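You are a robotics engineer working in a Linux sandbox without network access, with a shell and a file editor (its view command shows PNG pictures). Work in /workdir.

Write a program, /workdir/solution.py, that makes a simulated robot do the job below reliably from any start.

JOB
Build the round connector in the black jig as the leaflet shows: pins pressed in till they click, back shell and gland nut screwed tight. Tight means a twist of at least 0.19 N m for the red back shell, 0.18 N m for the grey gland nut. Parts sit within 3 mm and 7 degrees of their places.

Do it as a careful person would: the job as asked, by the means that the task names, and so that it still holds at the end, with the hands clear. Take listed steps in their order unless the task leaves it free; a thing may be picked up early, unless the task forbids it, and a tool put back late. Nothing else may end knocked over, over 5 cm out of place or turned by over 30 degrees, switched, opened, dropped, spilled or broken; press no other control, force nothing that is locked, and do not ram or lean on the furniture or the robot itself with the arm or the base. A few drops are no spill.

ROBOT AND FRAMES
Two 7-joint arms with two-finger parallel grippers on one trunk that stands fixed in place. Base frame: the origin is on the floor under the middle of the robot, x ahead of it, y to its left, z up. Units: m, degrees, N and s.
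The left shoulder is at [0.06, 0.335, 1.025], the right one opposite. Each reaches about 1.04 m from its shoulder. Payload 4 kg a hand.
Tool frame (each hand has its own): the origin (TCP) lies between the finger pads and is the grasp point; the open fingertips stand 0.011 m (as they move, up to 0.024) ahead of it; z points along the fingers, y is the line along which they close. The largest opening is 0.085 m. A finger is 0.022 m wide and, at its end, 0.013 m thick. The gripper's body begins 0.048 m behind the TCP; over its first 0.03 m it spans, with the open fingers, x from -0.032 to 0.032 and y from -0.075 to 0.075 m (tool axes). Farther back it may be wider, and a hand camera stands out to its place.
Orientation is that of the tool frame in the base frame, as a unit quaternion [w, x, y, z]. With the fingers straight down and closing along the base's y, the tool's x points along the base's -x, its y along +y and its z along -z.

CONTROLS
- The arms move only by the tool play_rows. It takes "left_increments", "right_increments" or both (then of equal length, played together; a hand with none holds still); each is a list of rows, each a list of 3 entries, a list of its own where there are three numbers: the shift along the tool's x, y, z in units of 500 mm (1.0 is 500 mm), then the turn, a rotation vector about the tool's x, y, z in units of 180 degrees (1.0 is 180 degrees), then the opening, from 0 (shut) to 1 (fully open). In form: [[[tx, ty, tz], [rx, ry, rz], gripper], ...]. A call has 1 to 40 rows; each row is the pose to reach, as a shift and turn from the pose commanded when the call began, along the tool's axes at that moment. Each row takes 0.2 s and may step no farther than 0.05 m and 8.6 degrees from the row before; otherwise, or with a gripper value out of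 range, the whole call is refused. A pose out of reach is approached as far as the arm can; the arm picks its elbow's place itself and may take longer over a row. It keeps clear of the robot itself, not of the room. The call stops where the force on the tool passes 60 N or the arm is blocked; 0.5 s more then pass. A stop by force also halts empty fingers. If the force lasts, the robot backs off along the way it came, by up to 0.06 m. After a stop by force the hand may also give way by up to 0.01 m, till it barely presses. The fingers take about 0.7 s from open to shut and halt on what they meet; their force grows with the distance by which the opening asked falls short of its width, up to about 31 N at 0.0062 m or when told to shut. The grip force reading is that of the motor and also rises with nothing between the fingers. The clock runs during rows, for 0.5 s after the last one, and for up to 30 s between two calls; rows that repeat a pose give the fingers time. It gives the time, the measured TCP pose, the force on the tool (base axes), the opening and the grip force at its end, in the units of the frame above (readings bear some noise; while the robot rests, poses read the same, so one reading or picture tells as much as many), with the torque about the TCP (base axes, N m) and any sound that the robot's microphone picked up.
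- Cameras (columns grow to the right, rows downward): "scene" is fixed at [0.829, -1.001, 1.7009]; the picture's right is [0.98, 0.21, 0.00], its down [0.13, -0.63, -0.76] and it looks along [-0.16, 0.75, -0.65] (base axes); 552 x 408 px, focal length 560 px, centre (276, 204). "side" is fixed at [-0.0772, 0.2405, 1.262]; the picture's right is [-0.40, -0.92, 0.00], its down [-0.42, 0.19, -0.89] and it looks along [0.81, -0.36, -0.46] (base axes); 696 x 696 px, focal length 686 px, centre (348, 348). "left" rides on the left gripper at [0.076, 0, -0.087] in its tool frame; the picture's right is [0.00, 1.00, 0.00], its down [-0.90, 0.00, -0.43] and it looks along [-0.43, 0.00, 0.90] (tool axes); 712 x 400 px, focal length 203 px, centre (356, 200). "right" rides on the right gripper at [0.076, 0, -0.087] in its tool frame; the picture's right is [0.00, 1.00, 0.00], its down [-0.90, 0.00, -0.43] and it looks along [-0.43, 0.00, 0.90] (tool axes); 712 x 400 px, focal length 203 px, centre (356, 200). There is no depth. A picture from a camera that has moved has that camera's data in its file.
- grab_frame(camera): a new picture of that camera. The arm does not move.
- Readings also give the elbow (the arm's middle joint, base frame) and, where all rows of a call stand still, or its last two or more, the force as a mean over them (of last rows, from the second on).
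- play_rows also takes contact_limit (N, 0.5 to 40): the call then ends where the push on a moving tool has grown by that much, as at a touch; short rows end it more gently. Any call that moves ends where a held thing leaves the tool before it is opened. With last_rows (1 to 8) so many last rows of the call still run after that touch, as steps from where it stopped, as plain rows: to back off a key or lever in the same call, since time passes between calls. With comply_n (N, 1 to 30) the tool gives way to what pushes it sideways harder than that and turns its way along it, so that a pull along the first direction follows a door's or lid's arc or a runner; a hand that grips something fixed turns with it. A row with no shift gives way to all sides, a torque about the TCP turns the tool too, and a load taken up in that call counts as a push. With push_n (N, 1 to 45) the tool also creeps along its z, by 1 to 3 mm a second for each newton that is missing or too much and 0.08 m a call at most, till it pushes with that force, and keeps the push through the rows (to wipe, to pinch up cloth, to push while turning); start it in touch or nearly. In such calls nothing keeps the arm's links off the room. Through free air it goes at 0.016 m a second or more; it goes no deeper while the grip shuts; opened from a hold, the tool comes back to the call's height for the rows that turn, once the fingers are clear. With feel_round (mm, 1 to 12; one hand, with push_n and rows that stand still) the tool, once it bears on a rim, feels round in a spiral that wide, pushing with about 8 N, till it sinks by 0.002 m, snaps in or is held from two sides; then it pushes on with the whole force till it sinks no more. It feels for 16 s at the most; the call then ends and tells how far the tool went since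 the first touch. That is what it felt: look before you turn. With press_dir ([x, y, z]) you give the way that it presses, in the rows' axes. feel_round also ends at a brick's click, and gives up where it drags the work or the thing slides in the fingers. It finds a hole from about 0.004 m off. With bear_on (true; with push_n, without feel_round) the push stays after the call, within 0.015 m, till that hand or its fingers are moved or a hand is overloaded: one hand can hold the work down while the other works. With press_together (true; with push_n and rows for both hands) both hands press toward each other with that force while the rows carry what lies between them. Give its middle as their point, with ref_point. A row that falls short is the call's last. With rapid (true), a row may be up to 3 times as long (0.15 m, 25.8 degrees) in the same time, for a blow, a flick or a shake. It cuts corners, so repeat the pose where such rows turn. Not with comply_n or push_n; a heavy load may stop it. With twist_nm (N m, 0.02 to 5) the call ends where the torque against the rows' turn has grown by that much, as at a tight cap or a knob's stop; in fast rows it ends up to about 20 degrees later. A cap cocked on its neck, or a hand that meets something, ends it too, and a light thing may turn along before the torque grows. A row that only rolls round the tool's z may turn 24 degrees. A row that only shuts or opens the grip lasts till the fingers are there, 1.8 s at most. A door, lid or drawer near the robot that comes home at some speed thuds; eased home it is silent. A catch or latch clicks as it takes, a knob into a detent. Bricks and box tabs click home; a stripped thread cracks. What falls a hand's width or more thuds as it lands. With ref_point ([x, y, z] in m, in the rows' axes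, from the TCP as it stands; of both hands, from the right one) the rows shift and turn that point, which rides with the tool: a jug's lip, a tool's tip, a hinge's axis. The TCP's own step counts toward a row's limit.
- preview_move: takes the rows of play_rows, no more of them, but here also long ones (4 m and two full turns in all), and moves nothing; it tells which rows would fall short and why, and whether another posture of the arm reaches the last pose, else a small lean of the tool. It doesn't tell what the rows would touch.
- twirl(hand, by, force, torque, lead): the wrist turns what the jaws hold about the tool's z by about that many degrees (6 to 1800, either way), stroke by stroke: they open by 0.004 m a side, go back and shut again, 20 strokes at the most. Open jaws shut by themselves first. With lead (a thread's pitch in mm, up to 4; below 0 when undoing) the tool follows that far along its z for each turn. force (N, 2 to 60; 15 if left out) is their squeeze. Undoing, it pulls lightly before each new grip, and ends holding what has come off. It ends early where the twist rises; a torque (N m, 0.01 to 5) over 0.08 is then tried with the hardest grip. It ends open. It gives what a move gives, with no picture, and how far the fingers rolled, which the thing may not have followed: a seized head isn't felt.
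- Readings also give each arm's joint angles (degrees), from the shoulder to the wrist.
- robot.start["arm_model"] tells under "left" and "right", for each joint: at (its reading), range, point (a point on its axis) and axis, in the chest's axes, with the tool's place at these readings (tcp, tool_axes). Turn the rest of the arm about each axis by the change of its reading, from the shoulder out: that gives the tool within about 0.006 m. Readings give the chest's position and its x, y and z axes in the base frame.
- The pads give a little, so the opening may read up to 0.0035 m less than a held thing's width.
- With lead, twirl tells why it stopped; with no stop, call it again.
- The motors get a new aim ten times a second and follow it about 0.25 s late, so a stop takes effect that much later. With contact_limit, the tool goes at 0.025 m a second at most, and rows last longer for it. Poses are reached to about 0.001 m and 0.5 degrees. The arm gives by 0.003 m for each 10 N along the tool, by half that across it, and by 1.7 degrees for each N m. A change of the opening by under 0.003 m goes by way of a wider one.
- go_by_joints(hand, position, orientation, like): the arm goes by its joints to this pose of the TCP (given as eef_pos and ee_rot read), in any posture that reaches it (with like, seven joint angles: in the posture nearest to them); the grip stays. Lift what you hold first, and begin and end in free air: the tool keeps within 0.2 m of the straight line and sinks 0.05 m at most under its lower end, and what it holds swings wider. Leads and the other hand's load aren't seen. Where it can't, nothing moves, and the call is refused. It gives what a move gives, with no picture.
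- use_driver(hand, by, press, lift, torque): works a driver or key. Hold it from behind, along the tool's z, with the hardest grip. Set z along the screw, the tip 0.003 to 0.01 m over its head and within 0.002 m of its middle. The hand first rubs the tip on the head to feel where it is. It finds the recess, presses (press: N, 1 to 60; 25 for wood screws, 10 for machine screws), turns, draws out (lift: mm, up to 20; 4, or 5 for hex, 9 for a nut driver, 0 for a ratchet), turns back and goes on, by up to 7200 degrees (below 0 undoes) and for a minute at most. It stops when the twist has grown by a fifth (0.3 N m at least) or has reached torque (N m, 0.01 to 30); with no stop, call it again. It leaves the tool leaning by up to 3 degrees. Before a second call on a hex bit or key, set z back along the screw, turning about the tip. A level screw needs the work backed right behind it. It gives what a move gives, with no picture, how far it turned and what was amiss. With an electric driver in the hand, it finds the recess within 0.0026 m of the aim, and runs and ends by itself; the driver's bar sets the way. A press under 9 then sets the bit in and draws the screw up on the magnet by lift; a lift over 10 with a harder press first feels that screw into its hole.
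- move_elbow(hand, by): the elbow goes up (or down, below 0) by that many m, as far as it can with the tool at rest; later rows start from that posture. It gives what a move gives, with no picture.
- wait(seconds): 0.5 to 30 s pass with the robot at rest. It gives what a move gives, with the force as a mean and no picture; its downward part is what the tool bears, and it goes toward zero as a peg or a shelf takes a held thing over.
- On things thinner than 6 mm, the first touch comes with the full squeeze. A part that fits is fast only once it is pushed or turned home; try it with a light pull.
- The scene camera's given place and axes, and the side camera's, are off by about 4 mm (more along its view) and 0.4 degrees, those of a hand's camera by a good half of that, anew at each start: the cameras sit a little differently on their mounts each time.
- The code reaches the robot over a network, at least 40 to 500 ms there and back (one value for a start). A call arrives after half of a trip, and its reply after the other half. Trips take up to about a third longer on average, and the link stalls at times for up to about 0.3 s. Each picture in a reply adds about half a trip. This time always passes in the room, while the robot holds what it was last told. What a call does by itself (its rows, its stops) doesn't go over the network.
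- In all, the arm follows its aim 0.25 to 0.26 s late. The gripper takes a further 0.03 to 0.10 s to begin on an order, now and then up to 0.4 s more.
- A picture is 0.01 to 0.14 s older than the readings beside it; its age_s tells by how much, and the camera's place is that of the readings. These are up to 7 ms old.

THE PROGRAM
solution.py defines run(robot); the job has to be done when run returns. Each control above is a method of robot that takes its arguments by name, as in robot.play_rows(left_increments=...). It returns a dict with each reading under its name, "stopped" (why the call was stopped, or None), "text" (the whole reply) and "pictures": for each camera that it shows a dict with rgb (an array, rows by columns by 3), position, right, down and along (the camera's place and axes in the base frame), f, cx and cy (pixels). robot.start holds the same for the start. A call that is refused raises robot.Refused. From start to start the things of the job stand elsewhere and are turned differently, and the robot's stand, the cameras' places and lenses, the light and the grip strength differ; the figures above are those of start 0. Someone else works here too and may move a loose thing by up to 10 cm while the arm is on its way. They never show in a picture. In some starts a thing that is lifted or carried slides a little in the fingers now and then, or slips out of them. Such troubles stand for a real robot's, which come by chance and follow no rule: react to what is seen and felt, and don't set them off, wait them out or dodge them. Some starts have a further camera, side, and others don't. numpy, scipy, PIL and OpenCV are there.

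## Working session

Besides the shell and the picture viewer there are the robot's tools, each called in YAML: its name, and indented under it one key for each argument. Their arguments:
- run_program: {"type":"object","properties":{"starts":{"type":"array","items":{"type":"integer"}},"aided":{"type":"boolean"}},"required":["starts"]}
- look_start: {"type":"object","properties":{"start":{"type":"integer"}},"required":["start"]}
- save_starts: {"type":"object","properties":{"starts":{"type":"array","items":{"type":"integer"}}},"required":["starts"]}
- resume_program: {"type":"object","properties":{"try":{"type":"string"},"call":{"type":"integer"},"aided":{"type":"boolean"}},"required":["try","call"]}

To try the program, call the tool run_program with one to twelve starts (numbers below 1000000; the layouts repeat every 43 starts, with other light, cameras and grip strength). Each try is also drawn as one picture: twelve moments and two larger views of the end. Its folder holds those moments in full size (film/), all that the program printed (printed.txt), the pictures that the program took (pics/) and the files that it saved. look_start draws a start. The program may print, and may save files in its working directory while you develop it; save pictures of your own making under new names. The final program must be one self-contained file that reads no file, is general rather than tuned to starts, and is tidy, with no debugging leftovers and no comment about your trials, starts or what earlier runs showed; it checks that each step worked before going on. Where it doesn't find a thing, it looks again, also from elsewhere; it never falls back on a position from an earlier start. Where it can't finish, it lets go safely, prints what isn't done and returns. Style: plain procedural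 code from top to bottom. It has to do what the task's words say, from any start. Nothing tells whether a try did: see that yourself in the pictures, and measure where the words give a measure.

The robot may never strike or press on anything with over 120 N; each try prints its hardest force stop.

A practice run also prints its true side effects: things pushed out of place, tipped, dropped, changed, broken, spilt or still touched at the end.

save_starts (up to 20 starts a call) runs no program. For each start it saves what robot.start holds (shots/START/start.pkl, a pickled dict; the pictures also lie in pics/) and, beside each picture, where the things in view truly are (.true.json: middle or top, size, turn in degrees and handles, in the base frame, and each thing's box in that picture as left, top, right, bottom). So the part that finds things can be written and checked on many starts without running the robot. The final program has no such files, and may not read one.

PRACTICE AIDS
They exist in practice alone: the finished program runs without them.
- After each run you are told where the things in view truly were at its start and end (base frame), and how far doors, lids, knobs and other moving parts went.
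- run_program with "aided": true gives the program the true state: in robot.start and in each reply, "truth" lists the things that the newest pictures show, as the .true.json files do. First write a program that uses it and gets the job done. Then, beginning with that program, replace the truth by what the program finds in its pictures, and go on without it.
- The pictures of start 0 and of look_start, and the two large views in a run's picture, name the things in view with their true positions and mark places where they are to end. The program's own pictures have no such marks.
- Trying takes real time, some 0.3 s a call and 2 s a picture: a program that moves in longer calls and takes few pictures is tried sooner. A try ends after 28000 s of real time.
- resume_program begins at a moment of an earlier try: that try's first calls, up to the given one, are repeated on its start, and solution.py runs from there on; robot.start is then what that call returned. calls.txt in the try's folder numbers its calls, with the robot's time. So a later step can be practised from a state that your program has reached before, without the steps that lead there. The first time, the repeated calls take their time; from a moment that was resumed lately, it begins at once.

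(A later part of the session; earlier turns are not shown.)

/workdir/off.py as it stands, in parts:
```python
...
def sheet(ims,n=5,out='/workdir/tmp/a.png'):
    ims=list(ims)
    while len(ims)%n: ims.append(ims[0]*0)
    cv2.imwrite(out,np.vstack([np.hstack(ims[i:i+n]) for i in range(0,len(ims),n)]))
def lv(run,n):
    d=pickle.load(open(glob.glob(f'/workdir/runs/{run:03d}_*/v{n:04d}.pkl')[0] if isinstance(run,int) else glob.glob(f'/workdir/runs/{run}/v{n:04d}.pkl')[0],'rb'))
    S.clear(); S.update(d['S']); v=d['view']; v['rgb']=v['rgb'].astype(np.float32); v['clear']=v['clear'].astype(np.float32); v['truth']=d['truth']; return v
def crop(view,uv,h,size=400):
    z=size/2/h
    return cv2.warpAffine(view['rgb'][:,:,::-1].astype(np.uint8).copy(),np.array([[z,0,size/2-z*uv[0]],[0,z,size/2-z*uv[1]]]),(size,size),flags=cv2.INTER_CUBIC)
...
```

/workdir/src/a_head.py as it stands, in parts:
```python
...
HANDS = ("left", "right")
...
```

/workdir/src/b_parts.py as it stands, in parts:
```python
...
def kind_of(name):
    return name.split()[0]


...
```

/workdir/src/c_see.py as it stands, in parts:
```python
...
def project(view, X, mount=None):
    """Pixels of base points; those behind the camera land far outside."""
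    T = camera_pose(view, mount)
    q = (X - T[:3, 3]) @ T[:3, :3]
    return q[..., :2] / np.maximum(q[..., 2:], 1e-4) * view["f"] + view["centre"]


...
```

```bash
cd /workdir; cat src/g_hand.py src/h_mend.py src/i_job.py
```

```text
# ---------------------------------------------------------------- picking up

# The width where the fingers grip, and the height of the fingertips above the foot.
GRIPS = {"shell": (.050, .028), "insert": (.045, .016), "earth": (.011, .054), "brass": (.010, .051),
         "spacer": (.045, .0025), "back": (.059, .025), "seal": (.022, .014), "ring": (.030, .0025), "nut": (.041, .006)}
# What a part goes on, and how far its foot ends above that thing's foot.
SEATS = {"shell": ("jig", .004), "insert": ("shell", .026), "earth": ("insert", -.020), "brass": ("insert", -.017),
         "spacer": ("insert", .026), "back": ("shell", .026), "seal": ("back", .064), "ring": ("back", .076),
         "nut": ("back", .066)}
# How far above its seat a part can first touch, and how far above it the fingers let it go.
ENTRY = {"shell": .022, "insert": .012, "earth": .046, "brass": .043, "spacer": .020, "back": .046,
         "seal": .012, "ring": .010, "nut": .022}
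RELEASE = {"earth": .014, "brass": .014, "back": .0063, "nut": .0045}
PIN_HOLES = {"earth": 0, "brass 1": 1, "brass 2": 2, "brass 3": 3, "brass 4": 4}
PITCH = {"back": 2.0, "nut": 1.5}  # mm
TWIST = 0.32  # N m, well over the least that counts as tight
SPARE = 0.014  # of the opening over a part's width


def seat_of(name):
    """Where a part is to end, by the measured poses of what is built."""
    base, height = SEATS[kind_of(name)]
    below = S["things"][base] if base == "jig" or base in S["built"] else seat_of(base)
    return upright(below[:3, 3], heading(below)) @ frame(HOLES[PIN_HOLES.get(name, 0)] * (name in PIN_HOLES) + height * UP)


def outward(pin):
    """The direction from the connector's middle to this pin's hole."""
    return heading(seat_of(pin)) + bearing(HOLES[PIN_HOLES[pin]])


def grasp_pose(kind, part, yaw, lean):
    """The tool's pose for a standing part; a leaning finger takes it with its lowest corner."""
    width, low = GRIPS[kind]
    T = tool_pose((0, 0, 0), yaw, lean)
    corner = part[:3, 3] + low * UP + along(yaw) * 0.011 * (1 - lean / 55)
    return shifted(T, corner - carry(T, np.array([-0.011, 0, fingertip(width)])))


def trouble_at(hand, T, rise, width, skip):
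    """How awkward it is to come down to T from that high above it."""
    cost = max(strain(hand, T), strain(hand, shifted(T, rise * UP)))
    for share in (0.85, 0.7, 0.55, 0.4, 0.2) if abs(leaning(T)) > 20 else ():
        if cost < np.inf and strain(hand, within_reach(hand, tool_pose(T[:3, 3], heading(T), share * leaning(T)))) > 1.5:
            cost = np.inf
    if cost < np.inf:
        gap = min(room(hand_balls(hand, shifted(T, k * rise * UP), width), skip) for k in (0, 1))
        cost += 2 * ramp(gap, 0.022, 0.004) ** 2 + 2000 * max(0, 0.004 - gap)
    return cost


def roll_between(hand, A, B):
    return abs(wrist_roll(hand, A) - wrist_roll(hand, B)) / 360


def best_place(hand, name, held, start):
    """The cost and the tool's pose of the best way to seat a part that is held like this."""
    kind = kind_of(name)
    seat, back = seat_of(name), np.linalg.inv(held)
    skip = set(S["built"]) | {name, "jig"}
    options = [(np.inf, None)]
    for yaw in range(0, 360, PERIOD.get(kind, 15)):
        T = seat @ upright((0, 0, 0), yaw) @ back
        cost = trouble_at(hand, T, ENTRY[kind] + 0.005, GRIPS[kind][0] + SPARE, skip)
        if name in RACKED:
            cost += abs(wrap(heading(T) - outward(name), 180)) / 180
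        options.append((cost + roll_between(hand, start, T), T))
    return min(options, key=lambda option: option[0])


def lowest_corner(T, width):
    return carry(T, box_corners((-0.011, 0.011), [0], [fingertip(width)]))[:, 2].min()


def headroom(name, T):
    """How far the tool has to rise from T for its fingers to clear this part."""
    return heights(kind_of(name), S["things"][name])[1] - lowest_corner(T, GRIPS[kind_of(name)][0])


def ready_height(name):
    """How far above its grasp the hand takes the last look at a standing part."""
    kind = kind_of(name)
    return 0.055 if name in RACKED else height_of(kind) - GRIPS[kind][1] + 0.025


def grasps(hand, name, part, leans):
    """The ways to take a standing part, cheapest first."""
    kind = kind_of(name)
    options = []
    for lean in leans:
        for yaw in range(0, 360, 15):
            T = grasp_pose(kind, part, yaw, lean)
            cost = trouble_at(hand, T, ready_height(name), GRIPS[kind][0] + SPARE, (name,))
            if cost < np.inf and not (kind == "insert" and abs(wrap(yaw - heading(part), 180)) < 45):
                options.append((cost + lean / 25 + roll_between(hand, tool(hand), T), T))
    return sorted(options, key=lambda option: option[0])


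def direct_grasp(name, part):
    """The cost and the pose of the best grasp from which the building hand can seat this part."""
    hand, kind = S["builder"], kind_of(name)
    best = (np.inf, None)
    for cost, T in grasps(hand, name, part, (0, 8, 16) if name in RACKED else (0,)):
        if cost < best[0]:
            cost += best_place(hand, name, np.linalg.inv(T) @ part, T)[0]
            best = min(best, (cost, T), key=lambda option: option[0])
    return best


def choose_grasp(name):
    """Hand and pose for taking a part, and whether it has to be brought nearer first."""
    part = S["things"][name]
    cost, T = direct_grasp(name, part)
    options = [(cost, S["builder"], T, False)]
    if cost > 3.0 and name in LOOSE:
        for hand in HANDS:
            options += [(3.0 + cost + (hand != S["builder"]), hand, T, True)
                        for cost, T in grasps(hand, name, part, range(0, 51, 10))[:1]]
    cost, hand, T, fetch = min(options, key=lambda option: option[0])
    if cost == np.inf:
        raise Trouble("the %s is out of reach" % name)
    return hand, T, fetch


def lower(hand, T, limit):
    """Go to T slowly, and stop at a touch. Tells whether something was touched."""
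    return bool(glide(hand, [T], stride=0.005, contact_limit=limit))


def rise(hand, height, stride=0.02):
    glide(hand, [shifted(tool(hand), height * UP)], stride=stride, rest=1)


def check_grip():
    held = S["held"]
    if S["now"][held["hand"] + "_width"] < held["width"] - 0.004:
        raise Trouble("the %s slipped out of the fingers" % held["name"])


def approach(name):
    """Bring a hand over the part, looking and choosing afresh until it stands right."""
    for attempt in range(5):
        hand, T, fetch = choose_grasp(name)
        ready = shifted(T, ready_height(name) * UP)
        if attempt and seen and hand == S["busy"] and close_to(tool(hand), ready, 0.03, 50 if attempt > 1 else 20):
            return hand, T, fetch
        use(hand)
        S["opening"][hand] = max(GRIPS[kind_of(name)][0] + SPARE, 0.05)
        travel(hand, ready)
        view = snap(hand)
        seen = look_for(name, view)
        notice_moves(view)
        if not seen:
            raise Trouble("the %s is not where it was" % name)
    raise Trouble("no steady sight of the %s" % name)


def pick(hand, name, T, width):
    """Take a part that has just been measured, where it is that wide, and lift it."""
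    part = S["things"][name]
    S["opening"][hand] = min(width + SPARE, FULL_OPENING)
    above = shifted(T, (headroom(name, T) + 0.006) * UP)
    glide(hand, [shifted(above, max(0, tool(hand)[2, 3] - above[2, 3]) * UP), above], stride=0.025, rest=1)
    settle(hand, above, 0.001)
    if lower(hand, T, 5) and tool(hand)[2, 3] - T[2, 3] > 0.002:
        raise Trouble("the fingers met something beside the %s" % name)
    settle(hand, T, 0.0005)
    found = set_opening(hand, 0)
    if not 0.8 * width - 0.002 < found < 1.1 * width + 0.002:
        raise Trouble("the fingers missed the %s" % name)
    back = np.linalg.inv(tool(hand))
    pads = carry(back @ part, UP * carry(np.linalg.inv(part) @ tool(hand), (fingertip(width) - 0.005) * UP)[2])
    pivot = frame(pads * (1, 0, 1), back[:3, :3] @ turn("z", heading(tool(hand))))
    S["held"] = {"name": name, "hand": hand, "width": found, "pivot": pivot, "pose": shifted(back @ part, (0, -pads[1], 0))}
    rise(hand, 0.055 if name in RACKED and part[2, 2] > 0.9 else 0.02)


GRIPPED = (0.0007, 0.0003, 0.0005, 0.3, 0.7, 1.0)
SLID = (0.0008, 0.0004, 0.006, 0.6, 2.5, 2.0)


def in_hand(view):
    """The held part's pose by this view. It may have slid down between the fingers and tipped a little."""
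    held = S["held"]
    kind = kind_of(held["name"])
    guess, pivot = view["tool"] @ held["pose"], view["tool"] @ held["pivot"]
    spin = np.r_[np.ones(5), 1.0 if kind in PERIOD else 0.001]
    pose, quality = fit(kind, guess, [view], GRIPPED * spin, pivot, reaches=(2.5, 2, 1.5))
    tipped = [pivot @ frame(R=turn("y", tip)) @ np.linalg.inv(pivot) @ guess for tip in (-4, -2, 0, 2, 4)]
    for start in scan(kind, tipped, np.outer(np.arange(-0.012, 0.0061, 0.0005), pivot[:3, 2]), view)[:2]:
        slid, better = fit(kind, guess, [view], SLID * spin, pivot, start=start, reaches=(2.5, 2, 1.5))
        if better > quality + 0.1 and abs(offset(guess, slid)[0][2]) > 0.0015:
            pose, quality = slid, better
    return pose, quality


def look_at_held():
    held = S["held"]
    check_grip()
    view = snap(held["hand"])
    pose, quality = in_hand(view)
    held["pose"] = np.linalg.inv(view["tool"]) @ pose
    return quality


def let_go(hand, clear):
    """Open the fingers and draw them up by that much."""
    held, S["held"] = S["held"], None
    S["things"][held["name"]] = tool(hand) @ held["pose"]
    set_opening(hand, held["width"] + SPARE)
    rise(hand, clear)


def resting(kind, R):
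    """The pose of a part that is turned like this and rests on a level top, its middle over the origin."""
    pose = frame(-R @ UP * height_of(kind) / 2, R)
    return shifted(pose, -heights(kind, pose)[0] * UP)


def free_spots(hand, name, rest):
    """The tool's poses for laying the held part on the bench like rest, in easy reach, best first."""
    kind, back, width = kind_of(name), rest @ np.linalg.inv(S["held"]["pose"]), S["held"]["width"]
    X = floor_plan(S["outline"][0][:2, 3], (0.5, 0.5), 0.02)["points"].reshape(-1, 3) + S["bench"] * UP
    gap = np.minimum(gaps(X + 0.005 * UP, (name,)), inside_bench(X) - 0.04) - max(width, height_of(kind)) / 2
    span = np.linalg.norm(X + (WRIST + 0.05) * UP - shoulder(S["builder"]), axis=1)
    costs = (4 * ramp(gap, 0.07, 0.0) ** 2 + 40 * np.maximum(0, np.abs(span - 0.51) - 0.15)
             + np.linalg.norm(X - S["things"]["jig"][:3, 3], axis=1) + np.linalg.norm(X - tool(hand)[:3, 3], axis=1))
    options, least = [], 12.0
    for k in np.argsort(costs):
        if gap[k] > 0.006 and costs[k] < least + 1:
            for T in (upright(X[k], yaw) @ back for yaw in range(0, 360, 20)):
                cost = costs[k] + trouble_at(hand, T, 0.04, width + SPARE, (name,)) + roll_between(hand, tool(hand), T)
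                options, least = options + [(cost, T)], min(least, cost)
    return [T for cost, T in sorted(options, key=lambda option: option[0]) if cost < least + 3]


def set_down(hand, name, rest):
    """Lay the held part on a free spot of the bench."""
    for T in free_spots(hand, name, rest)[:40:3]:
        above = shifted(T, (0.012 + max(0, S["bench"] - lowest_corner(T, S["held"]["width"]))) * UP)
        if reachable(hand, above):
            travel(hand, above)
            check_grip()
            lower(hand, shifted(T, -0.012 * UP), 3)
            place = T @ S["held"]["pose"]
            let_go(hand, height_of(kind_of(name)) + 0.01)
            S["things"][name] = place
            return
    raise Trouble("there is no free spot for the %s" % name)


def take(name):
    """Get the part into the building hand."""
    for _ in range(3):
        hand, T, fetch = approach(name)
        pick(hand, name, T, GRIPS[kind_of(name)][0])
        look_at_held()
        if not fetch:
            return
        set_down(hand, name, np.eye(4))
    raise Trouble("the %s could not be brought within reach" % name)

# ---------------------------------------------------------------- mending a fall

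# Where the fingers take a fallen part: its width there, and the height above its foot.
WAISTS = {"shell": (.060, .024), "insert": (.045, .018), "earth": (.011, .057), "brass": (.010, .054), "spacer": (.045, .007),
          "back": (.059, .032), "seal": (.022, .014), "ring": (.030, .007), "nut": (.041, .011)}


def tilt_of(pose):
    return np.degrees(np.arccos(np.clip(pose[2, 2], -1, 1)))


def fallen_grasps(name, tilt):
    """Ways to take a part so that a swing of the hand leaves it at that tilt: cost, hand, pose, and how it rests."""
    kind, part = kind_of(name), S["things"][name]
    width, waist = WAISTS[kind]
    if slant(part) > 12:
        yaws = bearing(part[:3, 2]) + np.array([0, 180])
    else:
        yaws = heading(part) + np.arange(0, 360, 90 if kind == "shell" else 15)
    options = []
    for yaw in yaws:
        now = np.degrees(np.arctan2(part[:3, 2] @ along(yaw), part[2, 2]))
        for swing in {wrap(tilt - now), wrap(-tilt - now)}:
            rest = resting(kind, turn("y", swing) @ turn("z", -yaw) @ part[:3, :3])
            for lean in range(-40, 81, 10):
                if not -42 < lean + swing < 85:
                    continue
                T = tool_pose((0, 0, 0), yaw, lean)
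                T = shifted(T, carry(part, waist * UP) - carry(T, (fingertip(width) - 0.007) * UP))
                T = shifted(T, max(0, heights(kind, part)[0] + 0.001 - lowest_corner(T, width)) * UP)
                effort = (lean / 50) ** 2 * (3 if name in RACKED else 1) + ((lean + swing) / 60) ** 2
                options += [(effort + (hand != S["builder"]) + trouble_at(hand, T, 0.04, width + SPARE, (name,)), hand, T, rest)
                            for hand in HANDS]
    return sorted((option for option in options if option[0] < 8), key=lambda option: option[0])


def turn_over(name, tilt):
    """Pick up a part as it lies and set it down at that tilt."""
    width = WAISTS[kind_of(name)][0]
    for _, hand, T, rest in fallen_grasps(name, tilt)[:8]:
        use(hand)
        S["opening"][hand] = min(width + SPARE, FULL_OPENING)
        above = shifted(T, (headroom(name, T) + 0.015) * UP)
        if reachable(hand, above):
            travel(hand, above)
            pick(hand, name, T, width)
            set_down(hand, name, rest)
            return
    raise Trouble("the %s lies where the fingers cannot take it" % name)

# ---------------------------------------------------------------- the job

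ORDER = ("shell", "insert", *RACKED, "spacer", "back", "seal", "ring", "nut")
SEATED = (0.0007, 0.0007, 0.0005, 0.5, 0.5, 2.0)


def line_up(hand, name):
    """Carry the held part to just above its seat. Returns the tool's pose with the part seated."""
    above = (ENTRY[kind_of(name)] + 0.0025) * UP
    for attempt in range(2):
        T = best_place(hand, name, S["held"]["pose"], tool(hand))[1]
        if T is None:
            raise Trouble("the %s cannot be turned to its seat" % name)
        if attempt == 0:
            travel(hand, shifted(T, above + 0.012 * UP))
            look_at_held()
    glide(hand, [shifted(T, above)], stride=0.01, rest=1)
    settle(hand, shifted(T, above), 0.0005, S["held"]["pose"][:3, 3])
    return T


def set_in(hand, name):
    """Lower the held part into its seat, feeling for the opening if it catches on a rim."""
    kind = kind_of(name)
    for attempt in range(3):
        T = shifted(line_up(hand, name), RELEASE.get(kind, 0) * UP)
        down = (-UP @ T[:3, :3]).tolist()
        lower(hand, shifted(T, (name not in RACKED) * -0.002 * UP), 5)
        for push in ({"push_n": 8}, {"push_n": 10, "feel_round": 4 + attempt}, None):
            if not holding(hand, name):
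                raise Trouble("the %s slipped out of the fingers" % name)
            if tool(hand)[2, 3] - T[2, 3] < 0.0015:
                return
            if push:
                stay(hand, 6, press_dir=down, **push)
        rise(hand, T[2, 3] - RELEASE.get(kind, 0) + ENTRY[kind] + 0.01 - tool(hand)[2, 3])
    raise Trouble("the %s does not go into its seat" % name)


def press_pin(hand, name):
    """Press a pin home with the edge of the shut fingertips, which so miss its neighbours."""
    top = seat_of(name)[:3, 3] + (height_of(kind_of(name)) + fingertip(0)) * UP + 0.0075 * along(outward(name))
    poses = [tool_pose(top, outward(name) + yaw) for yaw in (-15, 0, 15, 165, 180, 195)]
    T = min(poses, key=lambda T: trouble_at(hand, T, 0.01, 0, S["built"] + [name, "jig"]) + roll_between(hand, T, tool(hand)))
    S["opening"][hand] = 0.0
    travel(hand, shifted(T, 0.008 * UP), rest=1)
    for force in (8, 16):
        settle(hand, shifted(T, 0.008 * UP), 0.0008)
        lower(hand, shifted(T, -0.002 * UP), 3)
        stay(hand, 4, push_n=force)
        proud = tool(hand)[2, 3] - T[2, 3]
        rise(hand, 0.008 - proud)
        if "snap" in S["heard"] and abs(proud) < 0.002:
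            return
    raise Trouble("the %s did not click" % name)


def screw_down(hand, name):
    """Turn a part that stands on its thread until it holds the twist."""
    for _ in range(5):
        reply = ask("twirl", hand=hand, by=1440, lead=PITCH[name], torque=TWIST)
        S["opening"][hand] = min(reply[hand + "_width"], FULL_OPENING)
        if "torque asked" in (reply["stopped"] or "") and float(reply["fingers rolled"]) < 20:
            return
    raise Trouble("the %s does not come tight" % name)


def check_seated(hand, name):
    """Look at a part in its seat and keep its measured pose."""
    kind, seat = kind_of(name), seat_of(name)
    S["things"][name] = seat
    view = snap(hand)
    spread = SEATED[:5] + (SEATED[5] if kind in PERIOD else 0.01,)
    pose, quality = fit(kind, seat, [view], spread, covers=covers(name), reaches=(3, 2, 1.5, 1.5))
    if quality < 0.35 or abs(pose[2, 3] - seat[2, 3]) > 0.002:
        raise Trouble("the %s does not sit right" % name)
    S["things"][name] = upright(np.r_[pose[:2, 3], seat[2, 3]], heading(pose))


def build(name):
    hand, kind = S["builder"], kind_of(name)
    take(name)
    set_in(hand, name)
    S["heard"] = ""
    if name in RACKED:
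        let_go(hand, 0.004)
        S["things"][name] = seat_of(name)
        press_pin(hand, name)
        S["opening"][hand] = 0.05
        rise(hand, 0.02)
    elif name in PITCH:
        S["held"] = None
        S["things"][name] = seat_of(name)
        screw_down(hand, name)
        rise(hand, ready_height(name))
    else:
        let_go(hand, ready_height(name))
    check_seated(hand, name)
    S["built"].append(name)


def choose_builder():
    def cost(hand):
        seat = S["things"]["jig"][:3, 3]
        spans = [np.linalg.norm(p + WRIST * UP - shoulder(hand)) for p in (seat + 0.06 * UP, seat + 0.18 * UP)]
        spans += [np.linalg.norm(S["things"][name][:3, 3] + (WRIST + 0.1) * UP - shoulder(hand)) for name in RACKED]
        loose = [np.linalg.norm(S["things"][name][:3, 3] + (WRIST + 0.05) * UP - shoulder(hand)) for name in LOOSE]
        beyond = np.maximum(0, np.abs(np.array(spans + loose) - 0.5) - 0.19)
        return beyond @ ([400] * 2 + [40] * 5 + [10] * 7) + 0.1 * spans[0]
    return min(HANDS, key=cost)


def begin(robot):
    S.update(robot=robot, now=robot.start, things={}, built=[], calibrated=[], held=None, busy=None, heard="",
             opening={hand: FULL_OPENING for hand in HANDS},
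             offsets={hand: [] for hand in HANDS}, mount={hand: np.zeros(6) for hand in HANDS})
    views = [make_view(camera, picture, robot.start) for camera, picture in robot.start["pictures"].items()]
    S["bench"] = bench_height(views)
    survey(views)
    S["builder"] = choose_builder()
    survey(views + calibrate(S["builder"]))
```

```bash
cd /workdir; cat build.py dev_hooks.py exp.py exp3.py off.py show.sh; ls runs
```

```text
"""build.py [exp.py [statefile]] : final if no args"""
import sys,glob,base64,zlib,re
code=''.join(open(f).read()+'\n' for f in sorted(glob.glob('/workdir/src/[a-z]_*.py'))).rstrip()+'\n'
if len(sys.argv)>1:
    code+=open('/workdir/dev_hooks.py').read()
    if len(sys.argv)>2:
        code+=f"\nSTATE={base64.b64encode(zlib.compress(open(sys.argv[2],'rb').read())).decode()!r}\nCALL={int(re.findall(r'state_([0-9]+)',sys.argv[2])[0])}\n"
    code+='\n'+open(sys.argv[1]).read()
compile(code,'solution.py','exec')
open('/workdir/solution.py','w').write(code)


# ================= development hooks
import pickle, base64, time, traceback, zlib
np.set_printoptions(precision=2, suppress=True, linewidth=200)
D = {"calls": 0, "truth": {}, "n": 0, "views": []}
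SHORT={'flanged shell':'shell','orange insert':'insert','white pin spacer':'spacer','black rubber seal':'seal','yellow clamp ring':'ring','green earth pin':'earth','brass pin':'brass','red back shell':'back','grey gland nut':'nut','pin rack':'rack','leaflet':'leaflet'}
def ps(T): return f"({T[0,3]*1e3:.1f} {T[1,3]*1e3:.1f} {T[2,3]*1e3:.1f} y{heading(T):.1f} t{slant(T):.1f})"
def log(*a): print(f"[{D['calls']} {S['now']['time_s']:.0f}s]", *a)
def tr(kind):
    return [({k: v for k, v in t.items() if k not in ('name', 'box', 'size', 'box_px')}) for t in D["truth"].get(kind, [])]
_ask = ask
def ask(control, **arguments):
    D["calls"] += 1
    r = _ask(control, **arguments)
    if r.get("truth"):
        seen = {}
        for t in r["truth"]: seen.setdefault(SHORT.get(t["name"], t["name"]), []).append(t)
        D["truth"].update(seen)
    extra = {k: v for k, v in r.items() if not k.startswith(("left", "right", "chest")) and k not in ("text", "pictures", "truth", "time_s") and v and not k.startswith("stopped in") and control != "preview_move"}
    if control == "preview_move" and "short" in r["text"]: log("preview", r["text"][:150])
    if extra.get("stopped") and "as much as was asked" in extra["stopped"]: extra["stopped"] = "TOUCH z%.1f" % (tool(S["busy"])[2, 3] * 1000)
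    if "push_n" in arguments: extra["push"] = "%s z%.1f" % ({k: v for k, v in arguments.items() if k in ("push_n", "feel_round")}, tool(S["busy"])[2, 3] * 1000)
    if extra:
        h = S.get("busy") or "right"
        log(control, {k: str(v)[:70 if k == 'stopped' and 'as much as' in str(v) else 400] for k, v in extra.items()}, r.get(h + "_contact_force"), "w", r.get(h + "_width"))
    return r
_snap = snap
def snap(camera):
    v = _snap(camera)
    D["n"] += 1
    keep = {k: v[k] for k in v if k != "rgb" and k != "clear"}
    keep.update(rgb=v["rgb"].astype(np.uint8), clear=v["clear"].astype(np.uint8))
    pickle.dump({"view": keep, "S": state(), "truth": D["truth"]}, open(f"v{D['calls']:04d}.pkl", "wb"))
    return v
def state(): return {k: v for k, v in S.items() if k != "robot" and k != "now"} | {"now": {k: v for k, v in S["now"].items() if k != "pictures"}}
def checkpoint(tag):
    pickle.dump(state(), open(f"state_{D['calls']:04d}_{tag.replace(' ','')}.pkl", "wb")); log("checkpoint", tag)
def spy(name, after):
    f = globals()[name]
    def g(*a, **k):
        r = f(*a, **k)
        try: after(r, *a, **k)
        except Exception: traceback.print_exc()
        return r
    globals()[name] = g
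spy("look_for", lambda r, name, *a, **k: log("look_for", name, r, ps(S["things"][name]), "q", round(D.get("q", 0), 2)))
spy("measure", lambda r, *a, **k: D.update(q=r[1]))
spy("choose_grasp", lambda r, name: log("choose", name, r[0], ps(r[1]), r[2]))
spy("look_at_held", lambda r: log("held", S["held"]["name"], "q", r and round(r, 2), S["held"]["pose"][:3, 3] * 1000, "axis", np.degrees(S["held"]["pose"][:2, 2]), "w", S["now"][S["held"]["hand"] + "_width"]))
spy("pick", lambda r, hand, name, T, w: log("picked", name, S["held"]["pose"][:3, 3] * 1000, "axis", np.degrees(S["held"]["pose"][:2, 2])))
spy("calibrate", lambda r, hand: log("calibrated", hand, ps(S["things"]["jig"]), S["mount"][hand] * 1000, round(match("jig", S["things"]["jig"], r), 2)))
spy("survey", lambda r, v: log("survey", S["bench"], {k: ps(p) for k, p in S["things"].items() if not k.startswith("brass")}))
def terr(name, T):
    best = None
    for t in D["truth"].get(kind_of(name), []):
        if "centre" not in t: continue
        h = {"shell": .038, "insert": .026, "earth": .066, "brass": .063, "spacer": .012, "back": .076, "seal": .022, "ring": .012, "nut": .0265}[kind_of(name)]
        c = carry(T, np.array([0, .0018 * (name == "insert"), h / 2])); d = (c - t["centre"]) * 1000
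        if best is None or np.linalg.norm(d) < np.linalg.norm(best[0]): best = (d, t["tilt"], round(wrap(heading(T) - t["yaw"], PERIOD.get(name, 1e-3)), 1))
    return "" if best is None else f"ERR {np.round(best[0],1)} tilt {best[1]} dyaw {best[2]}"
spy("fit", lambda r, *a, **k: D.update(qf=r[1], pf=r[0]))
spy("check_seated", lambda r, hand, name: log("seated", name, "q", round(D["qf"], 2), "off", (D["pf"][:3, 3] - seat_of(name)[:3, 3]) * 1000, terr(name, D["pf"])))
spy("look_at_held", lambda r: log("      ", terr(S["held"]["name"], tool(S["held"]["hand"]) @ S["held"]["pose"])))
spy("look_for", lambda r, name, *a, **k: log("      ", terr(name, S["things"][name])))
spy("set_in", lambda r, hand, name: log("set_in", name, ((tool(hand) @ S["held"]["pose"])[:3, 3] - seat_of(name)[:3, 3]) * 1000))
def resume(robot):
    S.update(pickle.loads(zlib.decompress(base64.b64decode(STATE)))); S.update(robot=robot, now=robot.start); S.setdefault("heard", ""); D["calls"] = CALL
def run(robot):
    try:
        begin(robot)
        for name in ORDER:
            checkpoint(name)
            build(name)
        park(S['builder'])
        log('ALL DONE')
    except Trouble as e:
        log('TROUBLE',e); checkpoint('trouble')
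        for c in ('scene',S['busy']): snap(c)
        log({k:tr(k) for k in D['truth'] if k in SHORT.values()})
spy("set_down", lambda r,hand,name,rest: log("set_down",name,ps(S['things'][name]),round(leaning(tool(hand))),np.round(S['now'][hand+'_joint angles'])))
spy("unwind", lambda r,hand: log("UNWOUND",np.round(S['now'][hand+'_joint angles'])))
def run(robot):
    resume(robot)
    for name in ['insert','nut','back','shell','ring','spacer','seal']:
        try:
            kind=kind_of(name)
            approach(name)
            for tilt in (90,180):
                turn_over(name,tilt)
                hand=S['busy']; n0=D['calls']; look_round(hand,carry(S['things'][name],height_of(kind)/2*UP))
                t=D['truth'][kind][0]; c=carry(S['things'][name],height_of(kind)/2*UP)
                log('CASE',name,n0,D['calls'],t['centre'],t['tilt'],t['yaw'],(np.array(t['centre'])-c)*1000)
                S['things'][name]=shifted(S['things'][name],(np.array(t['centre'])-c)*(1,1,0))
                if abs(t['tilt']-tilt)>30: break
        except Trouble as e:
            log('TROUBLE',name,e); S['held']=None; set_opening(S['busy'],0.085); rise(S['busy'],0.05)
    print('.\n'*900)
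import pickle,glob,time,sys
for f in sorted(glob.glob('/workdir/src/[a-i]_*.py')): exec(compile(open(f).read(),f,'exec'))
np.set_printoptions(precision=2,suppress=True,linewidth=200)
def reset():
    S.update(offsets={h:[] for h in HANDS},mount={h:np.zeros(6) for h in HANDS},bench=0.74)
def pk(n,run='006_start4',cam='right'):
    d=pickle.load(open(f'/workdir/runs/{run}/{n}.pkl','rb')); return make_view(cam,d['pic'],d['r'])
def ps(T): return f"({T[0,3]*1e3:.2f} {T[1,3]*1e3:.2f} {T[2,3]*1e3:.2f} yaw {heading(T):.1f} tilt {slant(T):.1f})"
def draw(view,kind,pose,covers=(),size=400,dots=True,pad=0.65):
    rows=outline(kind,pose,view,covers); uv=project(view,carry(pose,rows[:,:3]))
    al=project(view,carry(pose,np.vstack([EDGES[kind][:,:3],[[0,0,0]]])))
    c=(al.min(0)+al.max(0))/2; h=(al.max(0)-al.min(0)).max()*pad; z=size/2/h
    im=cv2.warpAffine(view['rgb'][:,:,::-1].astype(np.uint8).copy(),np.array([[z,0,size/2-z*c[0]],[0,z,size/2-z*c[1]]]),(size,size),flags=cv2.INTER_CUBIC)
    if dots:
        for p in (uv-c)*z+size/2: cv2.circle(im,(int(p[0]*8),int(p[1]*8)),8,(255,0,255),-1,cv2.LINE_AA,3)
    return im
def sheet(ims,n=5,out='/workdir/tmp/a.png'):
    ims=list(ims)
    while len(ims)%n: ims.append(ims[0]*0)
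    cv2.imwrite(out,np.vstack([np.hstack(ims[i:i+n]) for i in range(0,len(ims),n)]))
def lv(run,n):
    d=pickle.load(open(glob.glob(f'/workdir/runs/{run:03d}_*/v{n:04d}.pkl')[0] if isinstance(run,int) else glob.glob(f'/workdir/runs/{run}/v{n:04d}.pkl')[0],'rb'))
    S.clear(); S.update(d['S']); v=d['view']; v['rgb']=v['rgb'].astype(np.float32); v['clear']=v['clear'].astype(np.float32); v['truth']=d['truth']; return v
def crop(view,uv,h,size=400):
    z=size/2/h
    return cv2.warpAffine(view['rgb'][:,:,::-1].astype(np.uint8).copy(),np.array([[z,0,size/2-z*uv[0]],[0,z,size/2-z*uv[1]]]),(size,size),flags=cv2.INTER_CUBIC)
def side(view,pose,half=0.016,z0=-0.008,z1=0.075,res=0.0001,gain=1.0):
    eye=carry(np.linalg.inv(pose),camera_pose(view)[:3,3]); u=along(bearing(eye)+90)
    a,z=np.meshgrid(np.arange(-half,half,res),np.arange(z1,z0,-res))
    im=cv2.remap(view['rgb'],*np.moveaxis(project(view,carry(pose,a[...,None]*u+z[...,None]*UP)).astype(np.float32),-1,0),cv2.INTER_CUBIC)
    im=np.clip(im*gain,0,255)[:,:,::-1].astype(np.uint8).copy()
    for k in range(int(np.ceil(z0*200)),int(z1*200)+1):
        y=int((z1-k/200)/res); cv2.line(im,(0,y),(25,y),(0,255,255),1); cv2.putText(im,str(k*5),(27,y+4),0,0.4,(0,255,255))
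    for k in range(-15,16,5):
        x=int((k/1e3+half)/res); cv2.line(im,(x,0),(x,15),(0,255,255),1)
    return im
#!/bin/bash
sed -e "s/, 'stopped in row [0-9]* ([a-z]* hand)': \"[^\"]*\"//" -e "s/the force on the tool changed by as muc\?/TOUCH/" runs/$1*/printed.txt | cut -c1-${2:-330} | grep -v "checkpoint\|^left\|^chest"
003_start4
004_start4
005_start4
006_start4
007_start4
008_start4
009_start4
010_start4
011_start4
012_start4
013_start4
014_start4
015_start0
015_start1
015_start2
015_start3
015_start5
015_start6
016_start2
017_start3
017_start5
017_start7
018_start7
019_start7
020_start7
021_start7
```

View /workdir/start0/pics/000_side.png

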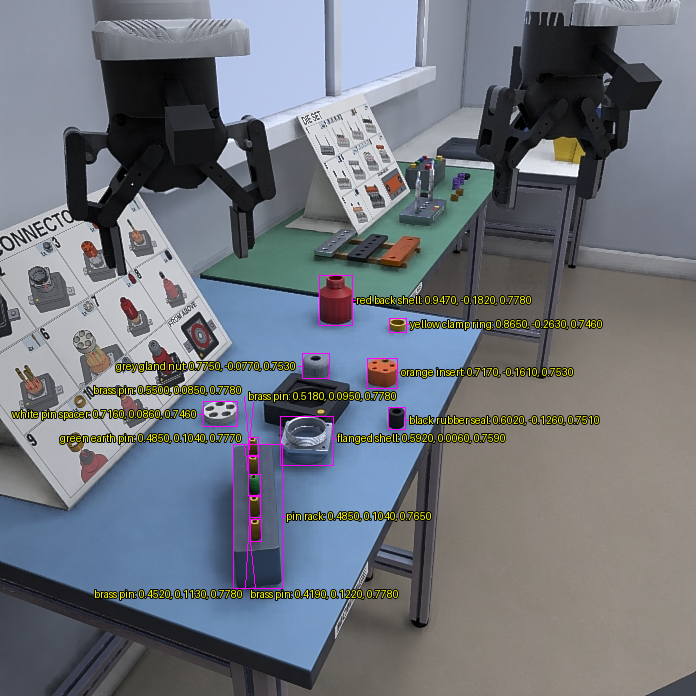

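```bash
cd /workdir; cat > fallen.py <<'E'
from off import *
CASES=[('017_start7',35,'earth'),('017_start7',59,'brass 1'),('017_start7',81,'brass 4'),('017_start7',105,'nut'),('017_start3',97,'seal'),
('018_start7',31,'insert'),('021_start7',52,'nut'),('021_start7',96,'back'),('021_start7',123,'back'),('021_start7',170,'ring'),('021_start7',193,'spacer'),('021_start7',222,'seal'),('016_start2',18,'shell')]
def load(run,n0,name):
    ns=[n for n in range(n0+1,n0+9) if glob.glob(f'/workdir/runs/{run}/v{n:04d}.pkl')]
    views=[lv(run,n) for n in ns]; views=[v for v in views if v['camera'] in HANDS]
    ts=[t for t in views[-1]['truth'][kind_of(name)] if 'centre' in t]
    t=max(ts,key=lambda t:t['tilt']) if name!='brass 4' else min(ts,key=lambda t:np.linalg.norm(np.array(t['centre'])-(.549,.07,.75)))
    return views,t,ns
E
cat > t.py <<'E'
from fallen import *
ims=[]
for c in CASES:
    views,t,ns=load(*c); print(c,ns,t['centre'],t['tilt'],t['yaw'])
    if c[0].startswith('021'):
        for v in views[:4]: ims.append(crop(v,project(v,np.array(t['centre'])),75 if c[2]=='back' else 45,300))
sheet(ims,4)
E
python t.py
```

```text
('017_start7', 35, 'earth') [37, 39, 41, 43] [0.558, 0.077, 0.745] 88 -130.0
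('017_start7', 59, 'brass 1') [61, 63, 65, 67] [0.574, 0.041, 0.744] 87 -44.0
('017_start7', 81, 'brass 4') [83, 85, 87, 89] [0.549, 0.07, 0.75] 99 147.0
('017_start7', 105, 'nut') [107, 109, 111, 113] [0.698, -0.12, 0.753] 0 -79.0
('017_start3', 97, 'seal') [98, 101, 103, 105] [0.35, -0.348, 0.751] 180 57.0
('018_start7', 31, 'insert') [33, 35, 37, 39] [0.599, -0.088, 0.763] 90 -45.0
('021_start7', 52, 'nut') [54, 56, 58, 60] [0.534, 0.021, 0.761] 90 -30.0
('021_start7', 96, 'back') [98, 100, 102, 104] [0.394, 0.158, 0.769] 91 34.0
('021_start7', 123, 'back') [125, 127, 129, 131] [0.394, 0.159, 0.778] 180 125.0
('021_start7', 170, 'ring') [172, 174, 176, 178] [0.735, -0.13, 0.754] 90 109.0
('021_start7', 193, 'spacer') [195, 197, 199, 201] [0.475, 0.259, 0.763] 90 170.0
('021_start7', 222, 'seal') [224, 226, 228, 230] [0.693, -0.161, 0.751] 90 -70.0
('016_start2', 18, 'shell') [19, 22, 24, 26] [0.757, -0.156, 0.759] 180 99.0
```

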